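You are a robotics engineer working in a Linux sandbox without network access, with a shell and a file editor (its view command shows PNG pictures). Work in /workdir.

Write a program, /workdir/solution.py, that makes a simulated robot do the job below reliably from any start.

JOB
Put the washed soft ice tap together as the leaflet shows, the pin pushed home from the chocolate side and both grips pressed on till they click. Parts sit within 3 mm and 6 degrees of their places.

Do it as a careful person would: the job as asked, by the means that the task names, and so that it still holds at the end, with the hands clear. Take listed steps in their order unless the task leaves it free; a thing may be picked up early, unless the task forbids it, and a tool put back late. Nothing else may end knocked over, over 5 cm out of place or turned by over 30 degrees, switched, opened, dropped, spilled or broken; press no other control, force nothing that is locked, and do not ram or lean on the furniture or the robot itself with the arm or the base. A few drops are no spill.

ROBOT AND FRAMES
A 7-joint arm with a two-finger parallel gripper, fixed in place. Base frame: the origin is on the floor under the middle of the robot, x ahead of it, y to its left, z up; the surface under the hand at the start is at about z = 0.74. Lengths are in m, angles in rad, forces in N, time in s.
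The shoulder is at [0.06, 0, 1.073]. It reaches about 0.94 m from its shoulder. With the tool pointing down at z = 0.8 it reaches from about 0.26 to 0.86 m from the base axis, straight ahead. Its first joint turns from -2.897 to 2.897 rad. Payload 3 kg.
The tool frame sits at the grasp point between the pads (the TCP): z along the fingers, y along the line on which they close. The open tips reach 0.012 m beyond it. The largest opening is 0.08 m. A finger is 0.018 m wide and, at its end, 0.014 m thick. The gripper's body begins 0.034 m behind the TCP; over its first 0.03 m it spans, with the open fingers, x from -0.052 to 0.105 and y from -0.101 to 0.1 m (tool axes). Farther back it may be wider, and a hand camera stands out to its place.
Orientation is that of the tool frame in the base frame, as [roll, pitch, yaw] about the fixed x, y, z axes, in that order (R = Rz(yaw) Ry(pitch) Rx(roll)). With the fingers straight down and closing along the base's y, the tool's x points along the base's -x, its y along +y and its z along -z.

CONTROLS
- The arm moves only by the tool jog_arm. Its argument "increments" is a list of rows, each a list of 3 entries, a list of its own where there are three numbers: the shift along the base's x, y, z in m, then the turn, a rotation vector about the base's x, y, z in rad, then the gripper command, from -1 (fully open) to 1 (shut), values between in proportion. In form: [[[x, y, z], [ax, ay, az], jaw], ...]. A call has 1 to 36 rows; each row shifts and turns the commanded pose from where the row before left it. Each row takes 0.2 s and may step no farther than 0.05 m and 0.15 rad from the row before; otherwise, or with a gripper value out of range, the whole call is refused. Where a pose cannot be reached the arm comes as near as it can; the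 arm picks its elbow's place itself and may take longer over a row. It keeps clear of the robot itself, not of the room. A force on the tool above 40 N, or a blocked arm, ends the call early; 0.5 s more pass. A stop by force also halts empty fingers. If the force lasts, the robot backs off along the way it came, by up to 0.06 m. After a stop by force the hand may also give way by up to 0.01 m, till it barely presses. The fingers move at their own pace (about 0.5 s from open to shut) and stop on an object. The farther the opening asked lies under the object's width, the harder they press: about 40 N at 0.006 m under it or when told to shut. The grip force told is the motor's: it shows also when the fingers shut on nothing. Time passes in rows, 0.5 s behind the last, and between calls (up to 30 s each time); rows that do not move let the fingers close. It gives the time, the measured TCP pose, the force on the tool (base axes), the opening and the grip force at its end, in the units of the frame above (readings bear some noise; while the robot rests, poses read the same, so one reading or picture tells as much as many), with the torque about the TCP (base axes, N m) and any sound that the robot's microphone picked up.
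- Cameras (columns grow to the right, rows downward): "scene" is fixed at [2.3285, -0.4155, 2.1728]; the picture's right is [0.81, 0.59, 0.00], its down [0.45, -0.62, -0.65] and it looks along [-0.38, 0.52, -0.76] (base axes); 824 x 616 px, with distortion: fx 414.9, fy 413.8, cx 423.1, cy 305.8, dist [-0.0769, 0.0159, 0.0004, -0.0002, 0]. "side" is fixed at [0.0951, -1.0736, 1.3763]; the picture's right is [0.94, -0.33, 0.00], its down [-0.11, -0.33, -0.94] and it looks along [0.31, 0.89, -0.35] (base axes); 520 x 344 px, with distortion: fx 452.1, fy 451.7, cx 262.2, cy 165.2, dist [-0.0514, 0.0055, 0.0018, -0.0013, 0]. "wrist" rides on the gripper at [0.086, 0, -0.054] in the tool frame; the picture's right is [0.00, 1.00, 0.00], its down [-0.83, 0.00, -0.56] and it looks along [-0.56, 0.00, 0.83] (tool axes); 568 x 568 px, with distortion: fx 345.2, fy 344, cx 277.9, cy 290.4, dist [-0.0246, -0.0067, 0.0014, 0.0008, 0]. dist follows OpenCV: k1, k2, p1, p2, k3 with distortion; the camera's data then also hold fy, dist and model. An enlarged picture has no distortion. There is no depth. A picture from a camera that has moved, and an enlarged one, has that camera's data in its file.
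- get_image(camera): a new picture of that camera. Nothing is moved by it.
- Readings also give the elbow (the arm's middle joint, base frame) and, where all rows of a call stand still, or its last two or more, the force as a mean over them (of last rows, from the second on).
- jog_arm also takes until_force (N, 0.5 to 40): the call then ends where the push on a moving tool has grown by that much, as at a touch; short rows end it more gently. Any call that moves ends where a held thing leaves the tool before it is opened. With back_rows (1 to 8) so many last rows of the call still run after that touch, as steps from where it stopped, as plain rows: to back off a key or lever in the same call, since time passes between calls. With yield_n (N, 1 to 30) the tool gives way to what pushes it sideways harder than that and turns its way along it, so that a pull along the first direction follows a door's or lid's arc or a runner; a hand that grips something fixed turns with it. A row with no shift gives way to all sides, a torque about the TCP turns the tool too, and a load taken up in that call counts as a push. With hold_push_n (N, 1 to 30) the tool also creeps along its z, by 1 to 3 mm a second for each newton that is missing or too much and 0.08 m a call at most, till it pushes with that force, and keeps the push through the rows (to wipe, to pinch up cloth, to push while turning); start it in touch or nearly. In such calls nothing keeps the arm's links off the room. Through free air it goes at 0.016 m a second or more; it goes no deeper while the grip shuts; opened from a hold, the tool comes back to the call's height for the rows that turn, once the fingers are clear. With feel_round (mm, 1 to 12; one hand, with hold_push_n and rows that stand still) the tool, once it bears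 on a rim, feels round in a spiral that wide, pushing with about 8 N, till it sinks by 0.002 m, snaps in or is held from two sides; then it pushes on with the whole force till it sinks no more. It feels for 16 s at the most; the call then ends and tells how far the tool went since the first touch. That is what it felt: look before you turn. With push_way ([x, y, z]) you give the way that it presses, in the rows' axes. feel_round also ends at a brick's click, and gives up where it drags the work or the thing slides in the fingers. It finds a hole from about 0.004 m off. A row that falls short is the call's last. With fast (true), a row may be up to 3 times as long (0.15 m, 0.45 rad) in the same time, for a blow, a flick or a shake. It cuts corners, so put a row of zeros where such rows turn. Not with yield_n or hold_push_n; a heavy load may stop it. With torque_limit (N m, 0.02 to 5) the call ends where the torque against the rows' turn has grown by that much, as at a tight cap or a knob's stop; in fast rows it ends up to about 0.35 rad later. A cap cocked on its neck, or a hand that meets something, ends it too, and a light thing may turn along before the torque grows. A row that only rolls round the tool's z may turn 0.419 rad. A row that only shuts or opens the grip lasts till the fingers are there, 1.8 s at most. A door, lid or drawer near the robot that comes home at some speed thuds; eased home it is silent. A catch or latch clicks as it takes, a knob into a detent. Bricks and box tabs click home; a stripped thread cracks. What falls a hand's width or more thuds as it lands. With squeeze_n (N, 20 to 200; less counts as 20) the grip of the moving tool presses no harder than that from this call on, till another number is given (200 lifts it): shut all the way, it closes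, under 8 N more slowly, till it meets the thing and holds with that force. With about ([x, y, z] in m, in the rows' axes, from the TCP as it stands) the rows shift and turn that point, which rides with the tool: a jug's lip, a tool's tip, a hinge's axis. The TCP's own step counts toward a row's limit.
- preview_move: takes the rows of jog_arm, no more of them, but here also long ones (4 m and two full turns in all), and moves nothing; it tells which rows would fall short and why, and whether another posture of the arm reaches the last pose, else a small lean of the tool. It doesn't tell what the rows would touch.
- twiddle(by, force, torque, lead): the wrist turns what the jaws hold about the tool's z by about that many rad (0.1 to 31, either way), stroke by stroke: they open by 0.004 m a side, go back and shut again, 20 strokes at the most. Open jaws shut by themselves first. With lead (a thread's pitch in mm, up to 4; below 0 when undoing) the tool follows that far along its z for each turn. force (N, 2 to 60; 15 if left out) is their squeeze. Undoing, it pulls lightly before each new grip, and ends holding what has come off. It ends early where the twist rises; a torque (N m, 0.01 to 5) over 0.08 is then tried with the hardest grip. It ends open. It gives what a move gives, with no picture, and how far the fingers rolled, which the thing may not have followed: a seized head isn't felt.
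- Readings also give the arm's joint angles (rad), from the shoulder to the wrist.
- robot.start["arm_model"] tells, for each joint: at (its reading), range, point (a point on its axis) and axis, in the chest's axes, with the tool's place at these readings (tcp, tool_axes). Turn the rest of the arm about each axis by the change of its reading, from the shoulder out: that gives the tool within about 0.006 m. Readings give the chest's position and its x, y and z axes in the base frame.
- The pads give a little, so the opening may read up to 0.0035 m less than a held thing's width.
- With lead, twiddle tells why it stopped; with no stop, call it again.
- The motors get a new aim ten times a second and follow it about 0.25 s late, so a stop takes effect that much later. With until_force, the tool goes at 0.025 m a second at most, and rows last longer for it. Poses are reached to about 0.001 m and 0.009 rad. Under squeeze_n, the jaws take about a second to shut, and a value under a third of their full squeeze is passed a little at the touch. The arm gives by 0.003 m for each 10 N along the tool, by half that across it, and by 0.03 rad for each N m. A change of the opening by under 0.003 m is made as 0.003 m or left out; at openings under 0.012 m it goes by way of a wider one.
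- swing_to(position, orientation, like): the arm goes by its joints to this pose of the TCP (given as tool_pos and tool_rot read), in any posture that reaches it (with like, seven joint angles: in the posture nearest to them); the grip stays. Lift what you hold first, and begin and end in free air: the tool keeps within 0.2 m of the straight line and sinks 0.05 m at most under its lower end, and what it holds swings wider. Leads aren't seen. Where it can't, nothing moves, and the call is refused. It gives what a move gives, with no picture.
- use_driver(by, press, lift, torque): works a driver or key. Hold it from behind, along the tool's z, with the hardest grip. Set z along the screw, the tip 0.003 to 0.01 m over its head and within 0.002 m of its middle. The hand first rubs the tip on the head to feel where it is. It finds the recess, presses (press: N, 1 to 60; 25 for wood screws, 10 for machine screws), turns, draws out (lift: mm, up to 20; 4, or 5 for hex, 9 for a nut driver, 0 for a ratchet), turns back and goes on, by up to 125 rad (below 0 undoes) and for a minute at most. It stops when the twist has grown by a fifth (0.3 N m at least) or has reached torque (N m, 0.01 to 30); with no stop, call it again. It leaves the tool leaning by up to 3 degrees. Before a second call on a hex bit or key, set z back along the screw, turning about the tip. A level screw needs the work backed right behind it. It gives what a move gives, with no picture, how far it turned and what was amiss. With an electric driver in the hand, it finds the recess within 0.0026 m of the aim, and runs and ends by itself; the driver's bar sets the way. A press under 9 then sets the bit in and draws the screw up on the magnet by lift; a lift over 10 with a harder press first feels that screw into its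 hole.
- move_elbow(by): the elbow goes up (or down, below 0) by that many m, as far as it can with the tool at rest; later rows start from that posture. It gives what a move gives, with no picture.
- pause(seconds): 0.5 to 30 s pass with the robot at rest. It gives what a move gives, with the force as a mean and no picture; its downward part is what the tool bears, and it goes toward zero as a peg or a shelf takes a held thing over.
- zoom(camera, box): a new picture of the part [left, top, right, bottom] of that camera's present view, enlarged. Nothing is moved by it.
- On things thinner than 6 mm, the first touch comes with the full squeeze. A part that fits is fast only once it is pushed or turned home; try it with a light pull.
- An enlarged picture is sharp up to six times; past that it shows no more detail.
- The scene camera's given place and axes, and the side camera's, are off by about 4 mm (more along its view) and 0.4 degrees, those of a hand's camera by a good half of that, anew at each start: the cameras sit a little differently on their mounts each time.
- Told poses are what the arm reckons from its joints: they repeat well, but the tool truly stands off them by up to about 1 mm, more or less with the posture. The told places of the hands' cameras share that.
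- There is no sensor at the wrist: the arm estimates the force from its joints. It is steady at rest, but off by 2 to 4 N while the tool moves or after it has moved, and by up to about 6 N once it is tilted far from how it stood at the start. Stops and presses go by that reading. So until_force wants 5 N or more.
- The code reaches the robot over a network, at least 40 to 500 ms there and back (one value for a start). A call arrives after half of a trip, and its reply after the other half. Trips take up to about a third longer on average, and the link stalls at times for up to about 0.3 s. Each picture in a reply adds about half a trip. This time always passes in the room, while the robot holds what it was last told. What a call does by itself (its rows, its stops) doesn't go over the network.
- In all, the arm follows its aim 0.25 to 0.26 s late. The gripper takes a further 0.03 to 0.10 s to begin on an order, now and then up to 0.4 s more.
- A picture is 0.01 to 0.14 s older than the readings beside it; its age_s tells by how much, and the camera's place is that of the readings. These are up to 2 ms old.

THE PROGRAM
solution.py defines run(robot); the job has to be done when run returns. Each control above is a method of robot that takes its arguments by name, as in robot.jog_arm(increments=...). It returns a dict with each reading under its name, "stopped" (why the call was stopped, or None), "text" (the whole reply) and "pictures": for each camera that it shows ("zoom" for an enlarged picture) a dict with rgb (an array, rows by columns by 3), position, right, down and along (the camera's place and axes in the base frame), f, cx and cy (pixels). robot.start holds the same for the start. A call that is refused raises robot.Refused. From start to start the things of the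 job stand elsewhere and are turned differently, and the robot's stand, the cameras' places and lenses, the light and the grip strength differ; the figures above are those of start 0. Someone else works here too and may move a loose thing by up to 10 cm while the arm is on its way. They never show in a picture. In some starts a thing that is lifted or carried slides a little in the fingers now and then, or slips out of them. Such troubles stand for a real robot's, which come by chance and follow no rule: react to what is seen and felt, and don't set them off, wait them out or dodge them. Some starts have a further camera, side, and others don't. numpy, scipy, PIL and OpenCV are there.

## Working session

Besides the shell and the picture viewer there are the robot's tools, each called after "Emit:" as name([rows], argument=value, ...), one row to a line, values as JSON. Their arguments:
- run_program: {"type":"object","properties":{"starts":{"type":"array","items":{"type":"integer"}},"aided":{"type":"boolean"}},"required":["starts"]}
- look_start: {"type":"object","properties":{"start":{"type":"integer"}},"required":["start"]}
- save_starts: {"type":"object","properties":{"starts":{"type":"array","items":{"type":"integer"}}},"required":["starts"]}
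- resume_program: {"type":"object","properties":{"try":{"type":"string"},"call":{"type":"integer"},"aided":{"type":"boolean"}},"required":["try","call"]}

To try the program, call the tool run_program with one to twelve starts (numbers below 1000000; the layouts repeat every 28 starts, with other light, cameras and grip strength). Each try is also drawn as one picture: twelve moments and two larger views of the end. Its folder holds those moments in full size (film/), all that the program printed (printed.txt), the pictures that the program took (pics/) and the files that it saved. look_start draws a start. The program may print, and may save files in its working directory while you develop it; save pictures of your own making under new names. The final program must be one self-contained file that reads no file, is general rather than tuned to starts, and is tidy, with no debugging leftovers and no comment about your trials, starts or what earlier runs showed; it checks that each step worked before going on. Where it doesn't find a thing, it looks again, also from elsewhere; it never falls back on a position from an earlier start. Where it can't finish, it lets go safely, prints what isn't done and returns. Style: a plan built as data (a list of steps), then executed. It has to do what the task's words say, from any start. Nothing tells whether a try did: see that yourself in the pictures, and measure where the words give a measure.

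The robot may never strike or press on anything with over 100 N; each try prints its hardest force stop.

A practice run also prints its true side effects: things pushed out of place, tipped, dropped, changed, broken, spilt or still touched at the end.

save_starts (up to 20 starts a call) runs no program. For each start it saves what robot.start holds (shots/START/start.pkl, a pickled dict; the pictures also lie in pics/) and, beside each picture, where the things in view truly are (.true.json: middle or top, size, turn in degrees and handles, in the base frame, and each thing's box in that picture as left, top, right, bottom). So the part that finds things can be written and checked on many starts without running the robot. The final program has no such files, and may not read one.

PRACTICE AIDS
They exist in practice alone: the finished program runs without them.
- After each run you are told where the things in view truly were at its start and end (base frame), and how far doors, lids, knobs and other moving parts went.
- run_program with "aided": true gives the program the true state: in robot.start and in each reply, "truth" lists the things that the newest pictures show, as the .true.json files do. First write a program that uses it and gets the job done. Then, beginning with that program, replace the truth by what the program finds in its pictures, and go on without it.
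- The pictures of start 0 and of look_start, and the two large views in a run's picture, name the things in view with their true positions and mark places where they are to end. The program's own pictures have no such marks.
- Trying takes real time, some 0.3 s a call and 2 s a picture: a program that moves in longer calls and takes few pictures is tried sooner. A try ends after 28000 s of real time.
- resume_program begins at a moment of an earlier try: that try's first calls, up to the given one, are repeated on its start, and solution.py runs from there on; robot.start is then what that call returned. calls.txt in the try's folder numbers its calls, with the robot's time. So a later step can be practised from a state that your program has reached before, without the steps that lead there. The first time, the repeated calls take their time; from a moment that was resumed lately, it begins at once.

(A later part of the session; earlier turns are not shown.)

View /workdir/v/c.png

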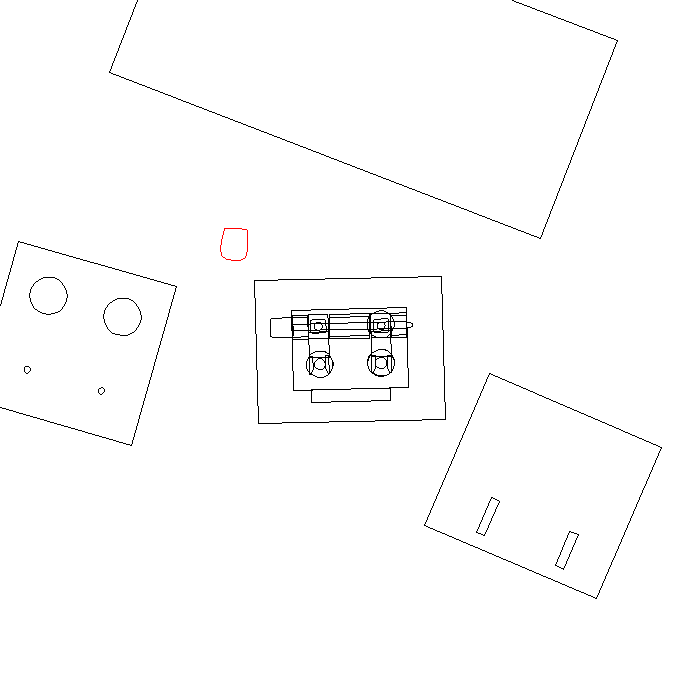

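```bash
cd /workdir && ls && wc -l src/*.py && cat src/i_plan.py && diff -rq src /tmp/src_bak10
```

```text
__pycache__
base.py
base2.py
build.sh
corr0.pkl
dev.py
dimfit.py
drops.pkl
ed.py
lp.py
mont.py
pics
res.pkl
runs
shots
solution.py
src
start0
summ.py
summ.txt
t1.py
t10.py
t11.py
t12.py
t13.py
t14.py
t15.py
t16.py
t17.py
t18.py
t19.py
t2.py
t20.py
t21.py
t22.py
t23.py
t24.py
t25.py
t26.py
t27.py
t28.py
t29.py
t3.py
t30.py
t31.py
t32.py
t33.py
t34.py
t35.py
t36.py
t4.py
t40.py
t41.py
t42.py
t43.py
t44.py
t45.py
t5.py
t50.py
t51.py
t52.py
t53.py
t54.py
t55.py
t56.py
t57.py
t58.py
t59.py
t6.py
t60.py
t61.py
t62.py
t63.py
t64.py
t65.py
t66.py
t67.py
t7.py
t70.py
t71.py
t72.py
t8.py
t9.py
tail_data.py
tail_dev.py
tail_drop.py
tail_phys.py
tail_spy.py
tail_t.py
v
viz.py
   184 src/a_geom.py
   159 src/b_model.py
   139 src/c_parts.py
   244 src/d_fit.py
    76 src/d_search.py
   183 src/d_spot.py
   126 src/e_arm.py
   120 src/f_room.py
   386 src/g_scene.py
   175 src/h_grasp.py
    75 src/i_plan.py
   553 src/j_work.py
  2420 total


# ---------------------------------------------------------------- the plan


@dataclass(frozen=True, eq=False)
class Nearing:
    """The block is drawn toward the robot by this distance and turned by up to this angle, if the work needs it."""
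    words: str
    distance: float
    degrees: float
    needs: tuple = ()


@dataclass(frozen=True, eq=False)
class Step:
    """A part and its seat, in the block's frame.

    The part comes along the way from so far off (lead), and meets the seat at depth from home. It is pushed with
    force at most, up to over past home; where it catches, it is tried so far aside (play). It may be let go of on the
    way, where it stands short of home by a rest. The steps that it needs are checked again before it.
    """
    words: str
    kind: Kind
    home: np.ndarray
    way: np.ndarray
    lead: float
    depth: float
    force: float
    over: float
    play: float
    rests: tuple = (0.0,)
    clearance: float = 0.0
    clicks: bool = False
    needs: tuple = ()


def valve_step(words, side):
    return Step(words, VALVE, shift(np.array([side * BORE_X, BORE_Y, BORE_FLOOR]) * MM), -Z,
                lead=80 * MM, depth=50 * MM, force=10, over=3 * MM, play=1.5 * MM)


def lever_step(words, kind, side):
    return Step(words, kind, shift(np.array([side * BORE_X, PIVOT_Y, PIVOT_Z]) * MM), Y,
                lead=68 * MM, depth=54 * MM, force=8, over=0.3 * MM, play=0.9 * MM, clearance=1.5 * MM)


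def pin_step(words, needs):
    return Step(words, PIN, frame(-X, Z, np.array([BLOCK_HALF, PIVOT_Y, PIVOT_Z]) * MM), -X,
                lead=122 * MM, depth=109 * MM, force=8, over=3 * MM, play=2 * MM,
                rests=(0.0, 30 * MM, 55 * MM, 75 * MM), needs=needs)


def grip_step(words, side):
    return Step(words, GRIP, shift(np.array([side * BORE_X, PIVOT_Y, PIVOT_Z + STEM_TOP - 0.7]) * MM), -Z,
                lead=35 * MM, depth=10 * MM, force=32, over=9 * MM, play=1.5 * MM, clicks=True)


VALVE_STEPS = (
    valve_step("drop a valve into the vanilla bore", -1),
    valve_step("drop a valve into the chocolate bore", 1),
)
NEARING = Nearing("bring the block within reach", 40 * MM, 22)
LEVER_STEPS = (
    lever_step("slide the vanilla lever onto its valve", VANILLA, -1),
    lever_step("slide the chocolate lever onto its valve", CHOCOLATE, 1),
)
PIN_STEP = pin_step("push the pin home from the chocolate side", needs=LEVER_STEPS)
GRIP_STEPS = (
    grip_step("press a grip onto the vanilla lever", -1),
    grip_step("press a grip onto the chocolate lever", 1),
)
LAST_LOOK = (PIN_STEP, GRIP_STEPS[0])
PLAN = [*VALVE_STEPS, NEARING, *LEVER_STEPS, PIN_STEP, *GRIP_STEPS, *LAST_LOOK]
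FITTINGS = [step for step in dict.fromkeys(PLAN) if step is not NEARING]
Files src/g_scene.py and /tmp/src_bak10/g_scene.py differ
Files src/i_plan.py and /tmp/src_bak10/i_plan.py differ
Files src/j_work.py and /tmp/src_bak10/j_work.py differ
```

```bash
cd /workdir && cat src/j_work.py | head -420
```

```text
# ---------------------------------------------------------------- doing the steps


@dataclass(frozen=True, eq=False)
class Goal:
    """Poses to bring a part to by a straight run, at a price: in its seat, so far short of home, or on the table."""
    ends: np.ndarray
    run: np.ndarray
    price: float
    short: float = None


LEVER_LAYS = (([np.eye(4)], 3), ([spin(Y, 10), spin(Y, -10)], 3.5), ([spin(Y, 92), spin(Y, -92), spin(X, 94)], 6))
LAYS = {  # attitudes in which a part may be set down, with their price
    VALVE: (([spin(X, 90)], 3),),
    VANILLA: LEVER_LAYS,
    CHOCOLATE: LEVER_LAYS,
    PIN: (([spin(X, 92)], 3),),
    GRIP: (([np.eye(4)], 3), ([spin(X, 88)], 3.5), ([spin(X, 103)], 4), ([spin(X, 180)], 7))}
HANGING = 7.5  # N: more than a part weighs, with the error of the reading
RELIEF = 4 * MM  # takes so much weight off the block that it doesn't tip when pushed
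OVERRUN = 5 * MM  # a part that goes so far past home has missed its seat
SLIDES = [shift((x * MM, 0, z * MM)) @ spin(Y, pitch) for pitch in (0, -8, 8, -18, 18, -32, 32)
          for x, z in ((0, 0), (0, 5), (5, 0), (-5, 0), (0, -5), (0, 10), (7, 7), (-7, 7), (0, 18))]
ASIDES = np.array([(0, 0), (1, 0), (-1, 0), (0, 1), (0, -1), (2, 0), (-2, 0), (0, 2), (0, -2)])


def is_square(kind, tool):
    """Whether this hold is true enough for the seat: a lever's flanks have to lie on the pads."""
    return kind.turned or float(abs(tool[0, 1])) > 0.9


def seat_goals(step, block):
    """The goals in a step's seat, for this pose of the block."""
    home, way = block @ step.home, block[:3, :3] @ step.way
    return [Goal(spun(step.kind, shift(step.clearance * Z - short * way) @ home), (step.lead - short) * way,
                 (short > 0) + short / 0.06, short) for short in step.rests]


class Fitter:
    """Carries out the steps of the plan, by what it sees and feels."""

    def __init__(self, robot):
        self.arm = Arm(robot)
        self.scene, self.kinematics = Scene(self.arm), self.arm.kinematics
        self.stale, self.neared, self.balked, self.block_place, self.shoves = True, False, False, None, 0
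        self.spoilt, self.fetched, self.pressed, self.handled, self.followed = set(), [], set(), set(), False

    def carry_out(self, step):
        self.spoilt, self.fetched, self.followed, troubles = set(), [], False, 0
        agenda = self.agenda(step)
        for _ in range(40):
            try:
                if self.stale:
                    self.take_stock()
                    agenda = self.agenda(step)
                if self.advance(agenda[0]):
                    del agenda[0]
            except (Trouble, ValueError, IndexError) as trouble:
                print(f"{step.words}: {trouble}")
                self.recover()
                troubles += 1
            if not agenda:
                return
            if troubles > 6:
                break
        raise Trouble("it wouldn't work")

    def agenda(self, step):
        """The step and, while its part isn't in the seat, those that have to hold before it."""
        return [step] if step in self.scene.seated else [*step.needs, step]

    def advance(self, step):
        """Do the next thing that the step calls for; tell whether it is done."""
        scene = self.scene
        if isinstance(step, Nearing):
            return self.neared or self.draw_near(step)
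        if scene.held and scene.held.kind is step.kind:
            self.put(step)
        elif self.block_place is not None and self.fetched and not scene.held:
            self.put_block_back()
        elif step in scene.seated and self.is_home(step) and (step in self.pressed or not step.clicks):
            return True
        elif scene.held:
            self.lay_aside()
        elif step in scene.seated:
            self.push(step)
        else:
            self.pick(step)
        return False

    def take_stock(self):
        """Find out where everything is; a part that has left the fingers may be in a seat."""
        scene = self.scene
        self.rise()
        scene.take_stock()
        for step in FITTINGS:
            if step.kind in self.handled and step.kind in scene.missing() and step not in scene.seated:
                scene.note_seated(step, self.seat(step)[0])
                with suppress(Trouble):
                    self.is_home(step)
        scene.search_farther()
        self.stale = False

    def recover(self):
        """Note what the fingers still hold, and that all else is in doubt."""
        if self.arm.empty:
            self.scene.held = None
        self.stale = True

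    def rise(self):
        """Get the hand up from among the things; where no route is clear, by feel."""
        arm, scene = self.arm, self.scene
        scene.wary = False
        for _ in range(3):
            bearing = scene.bearing(arm.tool[:3, 3])
            if scene.the(BLOCK) and arm.tool[2, 3] < scene.table + 0.25 and not scene.look_over(bearing):
                arm.jog(shift(0.05 * Z - 0.02 * heading(bearing)) @ arm.aim, until_force=8)

    def awkwardness(self, block):
        """The price of bringing levers and pin home, each in one go, with the block at this pose."""
        things, total = placed([Thing(BLOCK, block), *self.scene.loose(LEAFLET)]), 0
        for step in FITTINGS:
            if step.kind in (*LEVERS, PIN):
                obstacles, goal, limit = Obstacles(self.scene.table, things), seat_goals(step, block)[0], 8
                for grasp in grasps(step.kind):
                    if grasp.cost < limit - 0.3 and is_square(step.kind, grasp.tool):
                        reach = reach_to_put(self.kinematics, obstacles, goal.ends, goal.run, grasp, limit - grasp.cost)
                        limit = grasp.cost + reach.cost if reach else limit
                total += limit
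            things.append((step.kind.shape, block @ step.home))
        return total

    def leeway(self, target):
        """How near the block would come to other things as it slides to this pose."""
        block = self.scene.the(BLOCK)
        cloud = self.scene.obstacles(*self.scene.tap).cloud
        return min(BLOCK.shape.distance(apply(inverse(at), cloud)).min() for at in between(block.at, target, 6))

    def handier_place(self, step):
        """A pose for the block that makes the work much easier and crowds nothing, or None."""
        scene, block = self.scene, self.scene.the(BLOCK)
        best, limit = None, self.awkwardness(block.at) - 3
        for side, share in itertools.product((0, -0.6, 0.6), (0, -1, 1, -0.5, 0.5)):
            way = -step.distance * heading(scene.bearing(block.middle) + side)
            target = nudge(block.at, np.r_[way, share * np.radians(step.degrees) * Z])
            price = 0.2 * abs(share) + 0.25 * max(3 - self.leeway(target) / MM, 0)
            price += self.awkwardness(target) if price < limit else 0
            if price < limit:
                best, limit = target, price
        return best

    def slide_block(self, target, relief=0.0):
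        """Slide the block to this pose, with the hand raised by the relief; tell whether it could get hold of it."""
        arm, scene, block = self.arm, self.scene, self.scene.the(BLOCK)
        for width, holds in BLOCK_HOLDS:
            tools, ends, opening = block.at @ holds, target @ holds, width + 6 * MM
            usable = scene.obstacles(*scene.tap).hand_gaps(ends, opening) > 2 * MM
            usable &= self.kinematics.postures(ends)[1] > 0.03
            stages = [(opening, backed(tools, share * STANDOFF), None) for share in (0, 1, 0.4)]
            reach = best_reach(self.kinematics, scene.obstacles(), stages,
                               prices=np.where(usable, 100 * holds[:, 2, 3], np.inf))
            if reach:
                break
        else:
            return False
        hold = inverse(block.at) @ reach.tool
        arm.jaws(opening)
        scene.travel(reach.entry, reach.joints)
        scene.check_block()
        if not self.close_on(block.at @ hold, width, 2.5 * MM):
            self.let_go(opening)
            raise Trouble("the fingers missed the block")
        arm.jog(shift(relief * Z) @ arm.aim)
        arm.jog(shift(relief * Z) @ target @ hold, 2 * MM, until_force=28)
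        arm.jog(shift(-relief * Z) @ arm.aim)
        arm.jog(arm.tool)
        moved = arm.tool @ inverse(hold)
        scene.note(BLOCK, frame(Z, moved[:3, 1], np.r_[moved[:2, 3], scene.table]))
        self.let_go(opening)
        return True

    def draw_near(self, step):
        """If it is worth while, slide the block to a handier place."""
        target = self.handier_place(step)
        if target is not None and self.slide_block(target):
            self.neared = True
            self.scene.measure_block()
        return True

    def make_way(self, part):
        """Slide the block aside for a while if that lets the hand get at this part; tell whether it does."""
        scene, place = self.scene, self.scene.the(BLOCK).at
        around = scene.obstacles(part, *scene.tap)
        takes = list(itertools.islice(((grasp, skew) for skew in SKEWS for grasp in grasps(part.kind)
                                       if reach_to_take(self.kinematics, around, part, grasp, np.inf, skew=skew)), 30))
        for distance, side in itertools.product((0.07, 0.1, 0.14, 0.18), (0, -0.4, 0.4, -0.8, 0.8)):
            move = shift(-distance * heading(scene.bearing(place[:3, 3]) + side))
            moved = [(shape, move @ at) for shape, at in placed(scene.tap)]
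            obstacles = Obstacles(scene.table, around.things + moved)
            if (np.linalg.norm((move @ place)[:2, 3]) > 0.52 and self.leeway(move @ place) > -2 * MM
                    and any(reach_to_take(self.kinematics, obstacles, part, grasp, grasp.cost + 4, skew=skew)
                            for grasp, skew in takes) and self.slide_block(move @ place)):
                self.block_place = place if self.block_place is None else self.block_place
                self.fetched, self.stale, self.shoves = [], True, 0
                return True
        return False

    def put_block_back(self):
        """Slide the block back to its place, unless it is there or a few tries have got it as near as they can."""
        self.shoves += 1
        off = np.linalg.norm(difference(self.block_place, self.scene.the(BLOCK).at)[:3])
        self.stale = off > 5 * MM and self.shoves < 4 and self.slide_block(self.block_place, RELIEF)
        if not self.stale:
            self.block_place = None

    def seat(self, step):
        """The part's pose at home and its way there, in the base frame."""
        block = self.scene.the(BLOCK).at
        return block @ step.home, block[:3, :3] @ step.way

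    def table_goals(self, step, part=None):
        """The ways to set a part down at a free place, but for the one in which it lies there already."""
        scene, shape = self.scene, step.kind.shape
        place, home = scene.free_place(part), self.seat(step)[0]
        fitted = pose(turn((scene.bearing(place) - scene.bearing(home[:3, 3])) * Z) @ home[:3, :3])
        for faces, price in LAYS[step.kind]:
            if part and part in self.fetched and min(angle(face[2, :3], part.at[2, :3]) for face in faces) < 0.3:
                continue
            ends = []
            for face, yaw in itertools.product(faces, (0, -45, 45, -90, 90)):
                if abs(face[2, 2]) < 0.5 and step.kind is not PIN:
                    bearing = scene.bearing(place) + np.pi - np.arctan2(face[1, 2], face[0, 2])
                else:
                    bearing = np.arctan2(*(fitted @ inverse(face))[[1, 0], 0])
                end = spin(Z, yaw + np.degrees(bearing)) @ face
                end[:3, 3] = place - apply(end, shape.middle) * (1, 1, 0) - apply(end, shape.corners)[:, 2].min() * Z
                if yaw == 0 or abs(face[2, 2]) < 0.99 or not step.kind.turned:
                    ends.append(spun(step.kind, end))
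            yield Goal(np.vstack(ends), -30 * MM * Z, price)

    def goals(self, step, sure, part=None):
        """Where a part may be brought: to the table, or to its seat if the hold is sure and the block in its place."""
        seats = seat_goals(step, self.scene.the(BLOCK).at) if sure and self.block_place is None else []
        return [*seats, *self.table_goals(step, part)]

    def last_goal(self):
        """The way to set the held part down just as it is held, with the fingers pointing down."""
        hold = self.scene.held
        length = max(apply(hold.at, hold.kind.shape.corners)[:, 2].max(), TIP + 3 * MM)
        return Goal(shift(self.scene.free_place() + length * Z) @ SPINS @ spin(X, 180) @ hold.at, -30 * MM * Z, 20)

    def pick(self, step):
        """Take up a part that lies on the block, or else the one that is easiest to bring toward the seat."""
        scene, best, limit = self.scene, None, np.inf
        parts = [part for part in scene.loose(step.kind) if scene.on_block(part.middle)] or scene.loose(step.kind)
        if not parts:
            raise Trouble(f"the {step.kind.name} is nowhere to be seen")
        for skew in SKEWS:
            for part in parts:
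                obstacles = scene.obstacles(part)
                for goal in self.goals(step, skew == 0, part):
                    holds = [grasp for grasp in grasps(step.kind) if grasp not in self.spoilt
                             and (goal.short is None or is_square(step.kind, grasp.tool))]
                    price = goal.price + skew / 10
                    move = plan_move(self.kinematics, obstacles, part, holds, goal.ends, goal.run, limit - price, skew)
                    if move:
                        best, limit = (part, *move[:2]), price + sum(item.cost for item in move)
        if best is None:
            if not self.spoilt and any(self.make_way(part) for part in parts):
                return
            self.spoilt.clear()
            raise Trouble(f"the {step.kind.name} can't be taken where it lies")
        part, grasp, reach = best
        self.grasp(part, grasp, reach)
        if not self.lift(reach, unit((part.middle - scene.the(BLOCK).middle) * (1, 1, 0))):
            self.spoilt.add(grasp)
            self.let_go(reach.opening)
            raise Trouble(f"the {step.kind.name} is caught on something")
        self.check_hold()

    def lift(self, reach, outward):
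        """Take the grasped part up; where it hangs on something, draw it outward first. Tell whether it came free."""
        arm = self.arm
        way = -STANDOFF * arm.aim[:3, 2] if reach.drawn else LIFT * Z
        least = arm.upward_force - HANGING
        for aside in (0, 15 * MM, 15 * MM):
            arm.jog(shift(aside * outward) @ arm.aim, 2 * MM, until_force=10)
            low = arm.aim
            if all(arm.jog(shift(share * way) @ low, 4 * MM, until_force=15) and arm.upward_force > least
                   for share in (0.3, 1)) or arm.empty:
                return True
            arm.jog(low, 3 * MM, until_force=20)
        return False

    def grasp(self, part, grasp, reach):
        """Make sure that the part is still there, and close the fingers on it."""
        arm, scene, shape = self.arm, self.scene, part.kind.shape
        self.spoilt.add(grasp)
        self.handled.add(part.kind)
        arm.jaws(reach.opening)
        scene.travel(reach.entry, reach.joints)
        view = scene.view(part.middle, shape.radius + 5 * MM)
        at, quality = best_fit([view], shape, [part.at], (3, 2, 1.2, 0.7, 0.4), spring((1.5, 1.5, 0.5), (1, 1, 2)),
                               blockers=scene.others(part))
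        if quality < 0.45:
            scene.forget(part)
            raise Trouble(f"the {part.kind.name} is no longer where it was")
        tool = at @ inverse(part.at) @ reach.tool
        scene.forget(part)
        if not self.close_on(tool, grasp.width, (8 if reach.askew else 2.5) * MM):
            self.let_go(reach.opening)
            raise Trouble(f"the fingers missed the {part.kind.name}")
        error = (inverse(arm.tool) @ tool)[:3, 3] * (1, 0, 1)
        scene.held = Hold(part.kind, shift(error) @ inverse(grasp.tool), arm.width,
                          is_square(part.kind, grasp.tool) and not reach.askew)
        self.spoilt.remove(grasp)

    def close_on(self, tool, width, excess):
        """Feel the way to a pose and shut the fingers; tell whether they hold a thing of about this width."""
        arm = self.arm
        if arm.jog(backed(tool, 30 * MM), 4 * MM, until_force=10):
            arm.jog(tool, 1.5 * MM, until_force=8)
        if np.linalg.norm(difference(tool, arm.tool)[:3]) > 3 * MM:
            return False
        arm.jaws(0)
        return -2.5 * MM < arm.width + MM - width < excess

    def ease(self, way):
        """Take the load off an arm that is being held back from its aim along this way."""
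        lag = difference(self.arm.aim, self.arm.tool)[:3] @ way
        if lag > 1.5 * MM:
            self.arm.jog(shift((0.5 * MM - lag) * way) @ self.arm.aim)

    def let_go(self, opening):
        """Open the fingers and draw them back."""
        self.arm.jaws(opening)
        self.scene.held = None
        self.arm.jog(backed(self.arm.aim, RETREAT), 5 * MM)

    def check_hold(self):
        """See how the part sits in the fingers, in which it may have slid."""
        arm, hold = self.arm, self.scene.held
        if arm.empty:
            raise Trouble(f"the {hold.kind.name} has slipped out of the fingers")
        shape, tool = hold.kind.shape, arm.tool
        view = self.scene.view(apply(tool @ hold.at, shape.middle), shape.radius + 10 * MM, of_load=True)
        droop = 0.7 + np.linalg.norm(apply(hold.at, shape.middle)) / (20 * MM)
        at, quality = best_fit([view], shape, [tool @ hold.at], (3, 2, 1.2, 0.7, 0.4),
                               spring((0.6, 0.3, 0.6), (0.3, droop, 0.3), tool[:3, :3]), tool[:3, 3])
        firm = abs(arm.width - hold.width) < MM
        roll = 0.3 if firm else 5
        slides = [tool @ slide @ hold.at for slide in SLIDES]
        slid, better = best_fit([view], shape, slides if quality < 0.7 else slides[:1], (4, 3, 2, 1.2, 0.7, 0.4),
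                                spring((4, 0.3, 4), (roll, 8, roll), tool[:3, :3]), tool[:3, 3], enough=0.85)
        needed = 0.64 if len(self.fetched) < 3 else 0.4
        if better > max(quality + 0.18, 0.55):
            at, quality, needed = slid, better, needed + 0.18
        hold.at = inverse(tool) @ at
        hold.sure &= firm and quality > needed

    def put(self, step):
        """Bring the held part to its seat or, where the hold doesn't allow that, set it down; stop if it slides."""
        scene, hold = self.scene, self.scene.held
        grasp, obstacles = Grasp(inverse(hold.at), hold.width + MM, 0), scene.obstacles()
        goals = [*self.goals(step, hold.sure), self.last_goal()]
        options = [(goal, reach_to_put(self.kinematics, obstacles, goal.ends, goal.run, grasp)) for goal in goals]
        for goal, reach in sorted((pair for pair in options if pair[1]), key=lambda pair: pair[0].price + pair[1].cost):
            route = scene.route(reach.entry, reach.joints)
            if route:
                scene.follow(route)
                if goal.short is not None and not self.block_stands(step):
                    return
                self.check_hold()
                if pose_distances(hold.kind.shape, inverse(grasp.tool)[None], hold.at, hold.kind.turned)[0] < 6 * MM:
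                    if goal.short is None:
                        self.set_down(reach.tool @ inverse(grasp.tool), reach.opening)
                    elif hold.sure:
                        self.insert(step, goal.short, reach.opening)
                return
        raise Trouble(f"the {hold.kind.name} can't be put anywhere as it is held")

    def block_stands(self, step):
        """Tell whether the block is where it was. As the hand is full, at first only the block is sought anew."""
        try:
            self.scene.check_block()
            return True
        except Trouble as trouble:
            if self.followed:
                raise
            print(f"{step.words}: {trouble}")
        self.followed = True
        self.rise()
        self.scene.follow_block()
        return False

    def lay_aside(self):
        hold = self.scene.held
        hold.sure = False
        self.put(next(step for step in FITTINGS if step.kind is hold.kind))

    def set_down(self, end, opening):
        """Lower the held part till it meets the table, let go, and see how it has come to lie."""
        arm, scene, hold = self.arm, self.scene, self.scene.held
        tool = end @ inverse(hold.at)
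        lowest = apply(tool, hand_corners(opening))[:, 2].min() - scene.table
        if arm.jog(shift(8 * MM * Z) @ tool, 3 * MM, until_force=8):
            arm.jog(shift(-min(lowest - MM, 6 * MM) * Z) @ tool, 0.7 * MM, until_force=6)
        if arm.tool[2, 3] - tool[2, 3] > 15 * MM:
            arm.jog(shift(30 * MM * Z) @ tool, 5 * MM)
            raise Trouble(f"the {hold.kind.name} met something above the table")
        self.ease(-Z)
        self.let_go(opening)
        part = scene.examine(hold.kind, apply(end, hold.kind.shape.middle))
        self.stale, self.balked = part is None or self.balked, False
        self.fetched.append(part)

    def insert(self, step, short, opening):
```

```bash
cd /workdir && sed -n 420,560p src/j_work.py; cat t71.py; cat build.sh; cat tail_dev.py
```

```text
    def insert(self, step, short, opening):
        """Bring the held part into its seat; where it catches, try a little to the side."""
        arm, scene, hold = self.arm, self.scene, self.scene.held
        home, way = self.seat(step)
        home = hold.kind.nearest(home, arm.tool @ hold.at)
        across = scene.the(BLOCK).at[:3, 1 if step.kind is PIN else 0]
        before = shift(-(step.depth + 5 * MM) * way)
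        self.pressed.discard(step)
        for aside in step.play * ASIDES @ [across, np.cross(across, way)]:
            end = shift(aside + step.clearance * Z) @ home @ inverse(hold.at)
            if not arm.jog(before @ end, 3 * MM, until_force=10):
                break
            end = shift(self.miss(way)) @ end
            if arm.jog(before @ end):
                left = self.press(step, end, short)
                entered = -OVERRUN < left < max(short + 4 * MM, 0.3 * step.depth)
                if (step in self.pressed if step.clicks else entered) or arm.empty:
                    return self.leave(step, opening)
            arm.jog(before @ end, 3 * MM)
            self.check_hold()
            if not hold.sure:
                break
        arm.jog(shift(-step.lead * way) @ end, 3 * MM)
        hold.sure, self.balked = False, True
        print(f"{step.words}: the {hold.kind.name} won't go in as it is held")

    def miss(self, way):
        """By how much the arm misses its aim across this way, at the held part's leading end."""
        arm, hold = self.arm, self.scene.held
        corners = apply(hold.at, hold.kind.shape.corners)
        ahead = apply(arm.tool, corners) @ way
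        lead = corners[ahead > ahead.max() - 1.5 * MM].mean(0)
        miss = apply(arm.aim, lead) - apply(arm.tool, lead)
        miss -= (miss @ way) * way
        return miss * ramp(np.linalg.norm(miss), 0.4 * MM, MM)

    def press(self, step, end, short=0.0):
        """Push the held part along its way till it stops, clicks or is far enough; tell how far it is from home."""
        arm, way = self.arm, self.seat(step)[1]
        for past in [step.over, 2.4 * step.over] if step.clicks else [-short or step.over]:
            arm.heard = ""
            free = arm.jog(shift(past * way) @ end, MM, until_force=step.force)
            self.ease(way)
            left = (end[:3, 3] - arm.tool[:3, 3]) @ way
            if step.clicks and ("snap" in arm.heard or (not free and not arm.empty and abs(left) < 2.5 * MM)):
                self.pressed.add(step)
            if step in self.pressed or not free or left < -1.5 * MM:
                break
        return left

    def leave(self, step, opening):
        """Let go of the held part in its seat."""
        arm, scene = self.arm, self.scene
        if step.clearance:
            arm.jog(shift(-0.7 * step.clearance * Z) @ arm.aim)
        scene.note_seated(step, arm.tool @ scene.held.at)
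        self.let_go(opening)

    def is_home(self, step):
        """See where the part is in its seat; tell whether that is home."""
        scene, part, shape = self.scene, self.scene.seated[step], step.kind.shape
        cloud = apply(part.at, shape.cloud)
        middle = np.median(cloud[BLOCK.shape.distance(apply(inverse(scene.the(BLOCK).at), cloud)) > 0], 0)
        views = []
        for _ in range(3):
            views.append(scene.look(middle, 80 * MM, 0.2, views, subject=[part]))
            scene.check_block(views[-1])
            home, way = self.seat(step)
            home = part.kind.nearest(home, part.at)
            short = np.clip((home[:3, 3] - part.at[:3, 3]) @ way, 0, None)
            starts = [shift(-back * way) @ home for back in (short, *np.arange(0, step.depth + 5 * MM, 5 * MM))]
            stiffness = spring(np.abs(step.way) * 4 + 0.7, (4 if step.kind in (*LEVERS, GRIP) else 1, 1, 1),
                               scene.the(BLOCK).at[:3, :3])
            at, quality = best_fit(views, shape, starts, (3, 2, 1.2, 0.7, 0.4), stiffness, blockers=scene.others(part),
                                   enough=0.75)
            if quality > 0.55:
                part.at = at
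                error = difference(part.kind.nearest(at, home), home)
                if np.linalg.norm(error[:3]) < 2.2 * MM and np.linalg.norm(error[3:]) < np.radians(4):
                    return True
                if len(views) > 1:
                    return False
        scene.forget(part)
        raise Trouble(f"the {part.kind.name} isn't in its seat")

    def push(self, step):
        """Take hold of a part that is in its seat, and bring it home, or as far toward it as that hold allows."""
        scene, part = self.scene, self.scene.seated[step]
        home, way = self.seat(step)
        home, obstacles = part.kind.nearest(home, part.at), scene.obstacles(part)
        best, limit = None, np.inf
        for short in step.rests:
            for grasp in grasps(part.kind):
                price = grasp.cost + 3 * (short > 0) + short / 0.03
                if grasp not in self.spoilt and (short == 0 or short + 10 * MM < (home - part.at)[:3, 3] @ way):
                    end = shift(-short * way) @ home
                    reach = reach_to_take(self.kinematics, obstacles, part, grasp, limit - price, end)
                    if reach:
                        best, limit = (grasp, reach, short), price + reach.cost
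        if best is None:
            raise Trouble(f"the {part.kind.name} can't be reached in its seat")
        grasp, reach, short = best
        self.grasp(part, grasp, reach)
        home = part.kind.nearest(home, self.arm.tool @ scene.held.at)
        self.press(step, shift(step.clearance * Z) @ home @ inverse(scene.held.at), short)
        self.leave(step, reach.opening)

    def finish(self):
        """Leave nothing in the fingers, the block in its place and the hand clear of the work."""
        arm, scene = self.arm, self.scene
        with suppress(Trouble):
            for _ in range(3):
                if scene.held:
                    self.lay_aside()
        if scene.held:
            arm.jog(shift((scene.table - arm.tool[2, 3]) * Z) @ arm.aim, 2 * MM, until_force=6)
            self.let_go(arm.width + 8 * MM)
        with suppress(Trouble):
            if self.block_place is not None:
                self.put_block_back()
        with suppress(Trouble):
            self.rise()


def run(robot):
    fitter, done = Fitter(robot), []
    for step in PLAN:
        try:
            fitter.carry_out(step)
        except Trouble:
            print("Not done:", "; ".join(other.words for other in FITTINGS if other is step or other not in done))
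            break
        done.append(step)
    fitter.finish()
import glob,re,numpy as np
rows=[]
for f in sorted(glob.glob('runs/0[23]*/log.txt')):
    if int(f[5:8])<25: continue
    L=open(f).read().split('\n'); kind=None
    for i,l in enumerate(L):
        if l.startswith(('PICK','PUT ','PUSH')):
            kind='pin' if 'pin' in l else 'grip' if 'a grip' in l else 'lever' if 'slide the' in l else 'valve'
        if l.startswith('  fit check_hold') and i+1<len(L) and L[i+1].startswith('  fit check_hold') and 'true' in l and 'true' in L[i+1]:
            def p(l):
                q=float(re.search(r'q([\d.]+)',l).group(1)); t=np.array(re.search(r'true\[(.*?)\]',l).group(1).split(),float); at=np.array(re.search(r'at\[(.*?)\]',l).group(1).split(),float)
                return q,t,at
            a,b=p(l),p(L[i+1]); rows.append((kind,a[0],b[0],a[1],b[1],np.linalg.norm(a[2]-b[2]),f[5:-8],i))
for kind in ('valve','lever','pin','grip'):
    R=[r for r in rows if r[0]==kind]
    off=np.median([r[3] for r in R if r[1]>0.85],0)
    print(kind,len(R),'offset',off.round(1))
    for lo,hi in ((-1,0.02),(0.02,0.05),(0.05,0.08),(0.08,0.12),(0.12,0.18),(0.18,1)):
        for qlo,qhi in ((0.55,0.8),(0.8,1.01)):
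            S=[r for r in R if lo<r[2]-r[1]<=hi and qlo<=r[2]<qhi and r[5]>1.5]
            if S:
                e1=np.array([np.linalg.norm(r[3]-off) for r in S]); e2=np.array([np.linalg.norm(r[4]-off) for r in S])
                print(f'  gain {lo}..{hi} q2 {qlo}: n{len(S)} e1 med {np.median(e1):.1f} e2 med {np.median(e2):.1f} second better by>1: {np.sum(e2<e1-1)} worse by>1: {np.sum(e2>e1+1)}')
#!/bin/bash
# build.sh [dev tail files]
cd /workdir; cat src/[a-z]_*.py "$@" > solution.py; python3 -m py_compile solution.py && wc -l solution.py

import sys, traceback
def _wrap_fit():
    g = globals(); bf = best_fit
    def spy_fit(views, shape, starts, *a, **k):
        at, q = bf(views, shape, starts, *a, **k)
        who = sys._getframe(1).f_code.co_name
        if who not in ('calibrate', 'find_standing') and at is not None:
            d = difference(at @ shift(shape.middle), starts[0] @ shift(shape.middle))
            mid = apply(at, shape.middle)
            T = [t for t in ROBOT.last.get('truth') or [] if (KINDS.get(t['name']) or BLOCK).shape is shape and (t['name'] in KINDS or 'block' in t['name'])]
            tr = min([(np.array(t['centre']) - mid) * 1000 for t in T], key=np.linalg.norm, default='')
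            log(f'  fit {who} q{q:.2f} at{(mid*1000).round(1)} tilt{np.degrees(angle(at[:3,2],Z)):.0f} d{(d[:3]*1000).round(1)}{np.degrees(d[3:]).round(1)}', tr if isinstance(tr, str) else f'true{tr.round(1)}')
        return at, q
    g['best_fit'] = spy_fit
_wrap_fit()
def _trace(cls, *names):
    for name in names:
        def wrap(f, name=name):
            def g(self, *a, **k):
                t0 = time.process_time()
                d = []
                for x in a:
                    if isinstance(x, Step): d.append(x.words)
                    elif isinstance(x, Kind): d.append(x.name)
                    elif isinstance(x, Grasp): d.append(f'grasp z{x.tool[:3,2].round(2)} p{(x.tool[:3,3]*1000).round()} c{x.cost:.1f}')
                    elif isinstance(x, Reach): d.append(f'reach z{x.tool[:3,2].round(2)} c{x.cost:.1f} o{x.opening*1000:.0f}' + ' askew' * x.askew + ' drawn' * x.drawn)
                    elif isinstance(x, float): d.append(round(x, 3))
                    elif isinstance(x, np.ndarray) and x.size == 3: d.append((x*1000).round())
                name in ('miss', 'awkwardness') or log(f'{name.upper()}', *d, f'cpu{t0:.0f}')
                try: r = f(self, *a, **k)
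                except Trouble as e:
                    log(f'TROUBLE in {name}: {e}'); raise
                if isinstance(r, (bool, float, np.bool_, np.ndarray)): log(f'  {name} ->', np.round(r * 1000, 1) if name in ('miss', 'press') else r)
                return r
            return g
        setattr(cls, name, wrap(getattr(cls, name)))
_trace(Fitter, 'draw_near', 'slide_block', 'make_way', 'put_block_back', 'awkwardness', 'miss', 'pick', 'lift', 'grasp', 'put', 'set_down', 'insert', 'press', 'is_home', 'push', 'recover')
_trace(Scene, 'survey', 'measure_block', 'examine', 'follow_block', 'look_about', 'find_parts', 'search_farther')
_pk = Fitter.pick
def _pick(self, step):
    try: return _pk(self, step)
    except Trouble as e:
        sc = self.scene
        if "can't be taken" in str(e): pickle.dump(dict(things=[(t.kind.name, t.at) for t in sc.things], seated={FITTINGS.index(k): sc.things.index(v) for k, v in sc.seated.items()}, table=sc.table, free=sc.free_places, joints=sc.arm.joints), open(f'scene{ROBOT.n}.pkl', 'wb'))
        raise
Fitter.pick = _pick
_ex = Scene.examine
def _examine(sc, kind, place, guesses=()):
    n = ROBOT.n; state = dict(things=[(t.kind.name, t.at) for t in sc.things], table=sc.table, bias=sc.arm.bias, corr=sc.correction, tint=sc.tint, kind=kind.name, place=place, mount=sc.arm.mount, width=sc.arm.width)
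    r = _ex(sc, kind, place, guesses); state['truth'] = ROBOT.last.get('truth'); EX[n] = state; pickle.dump(EX, open('examined.pkl', 'wb'))
    log('  examine ->', r and r.kind.name); return r
Scene.examine = _examine; EX = {}
_run = run
def run(robot):
    global ROBOT
    ROBOT = Spy(robot); t0 = time.time()
    try: _run(ROBOT)
    except Exception:
        log(traceback.format_exc()); raise
    finally: print(f'calls {ROBOT.n} cpu {time.process_time():.0f} real {time.time()-t0:.0f}')
```

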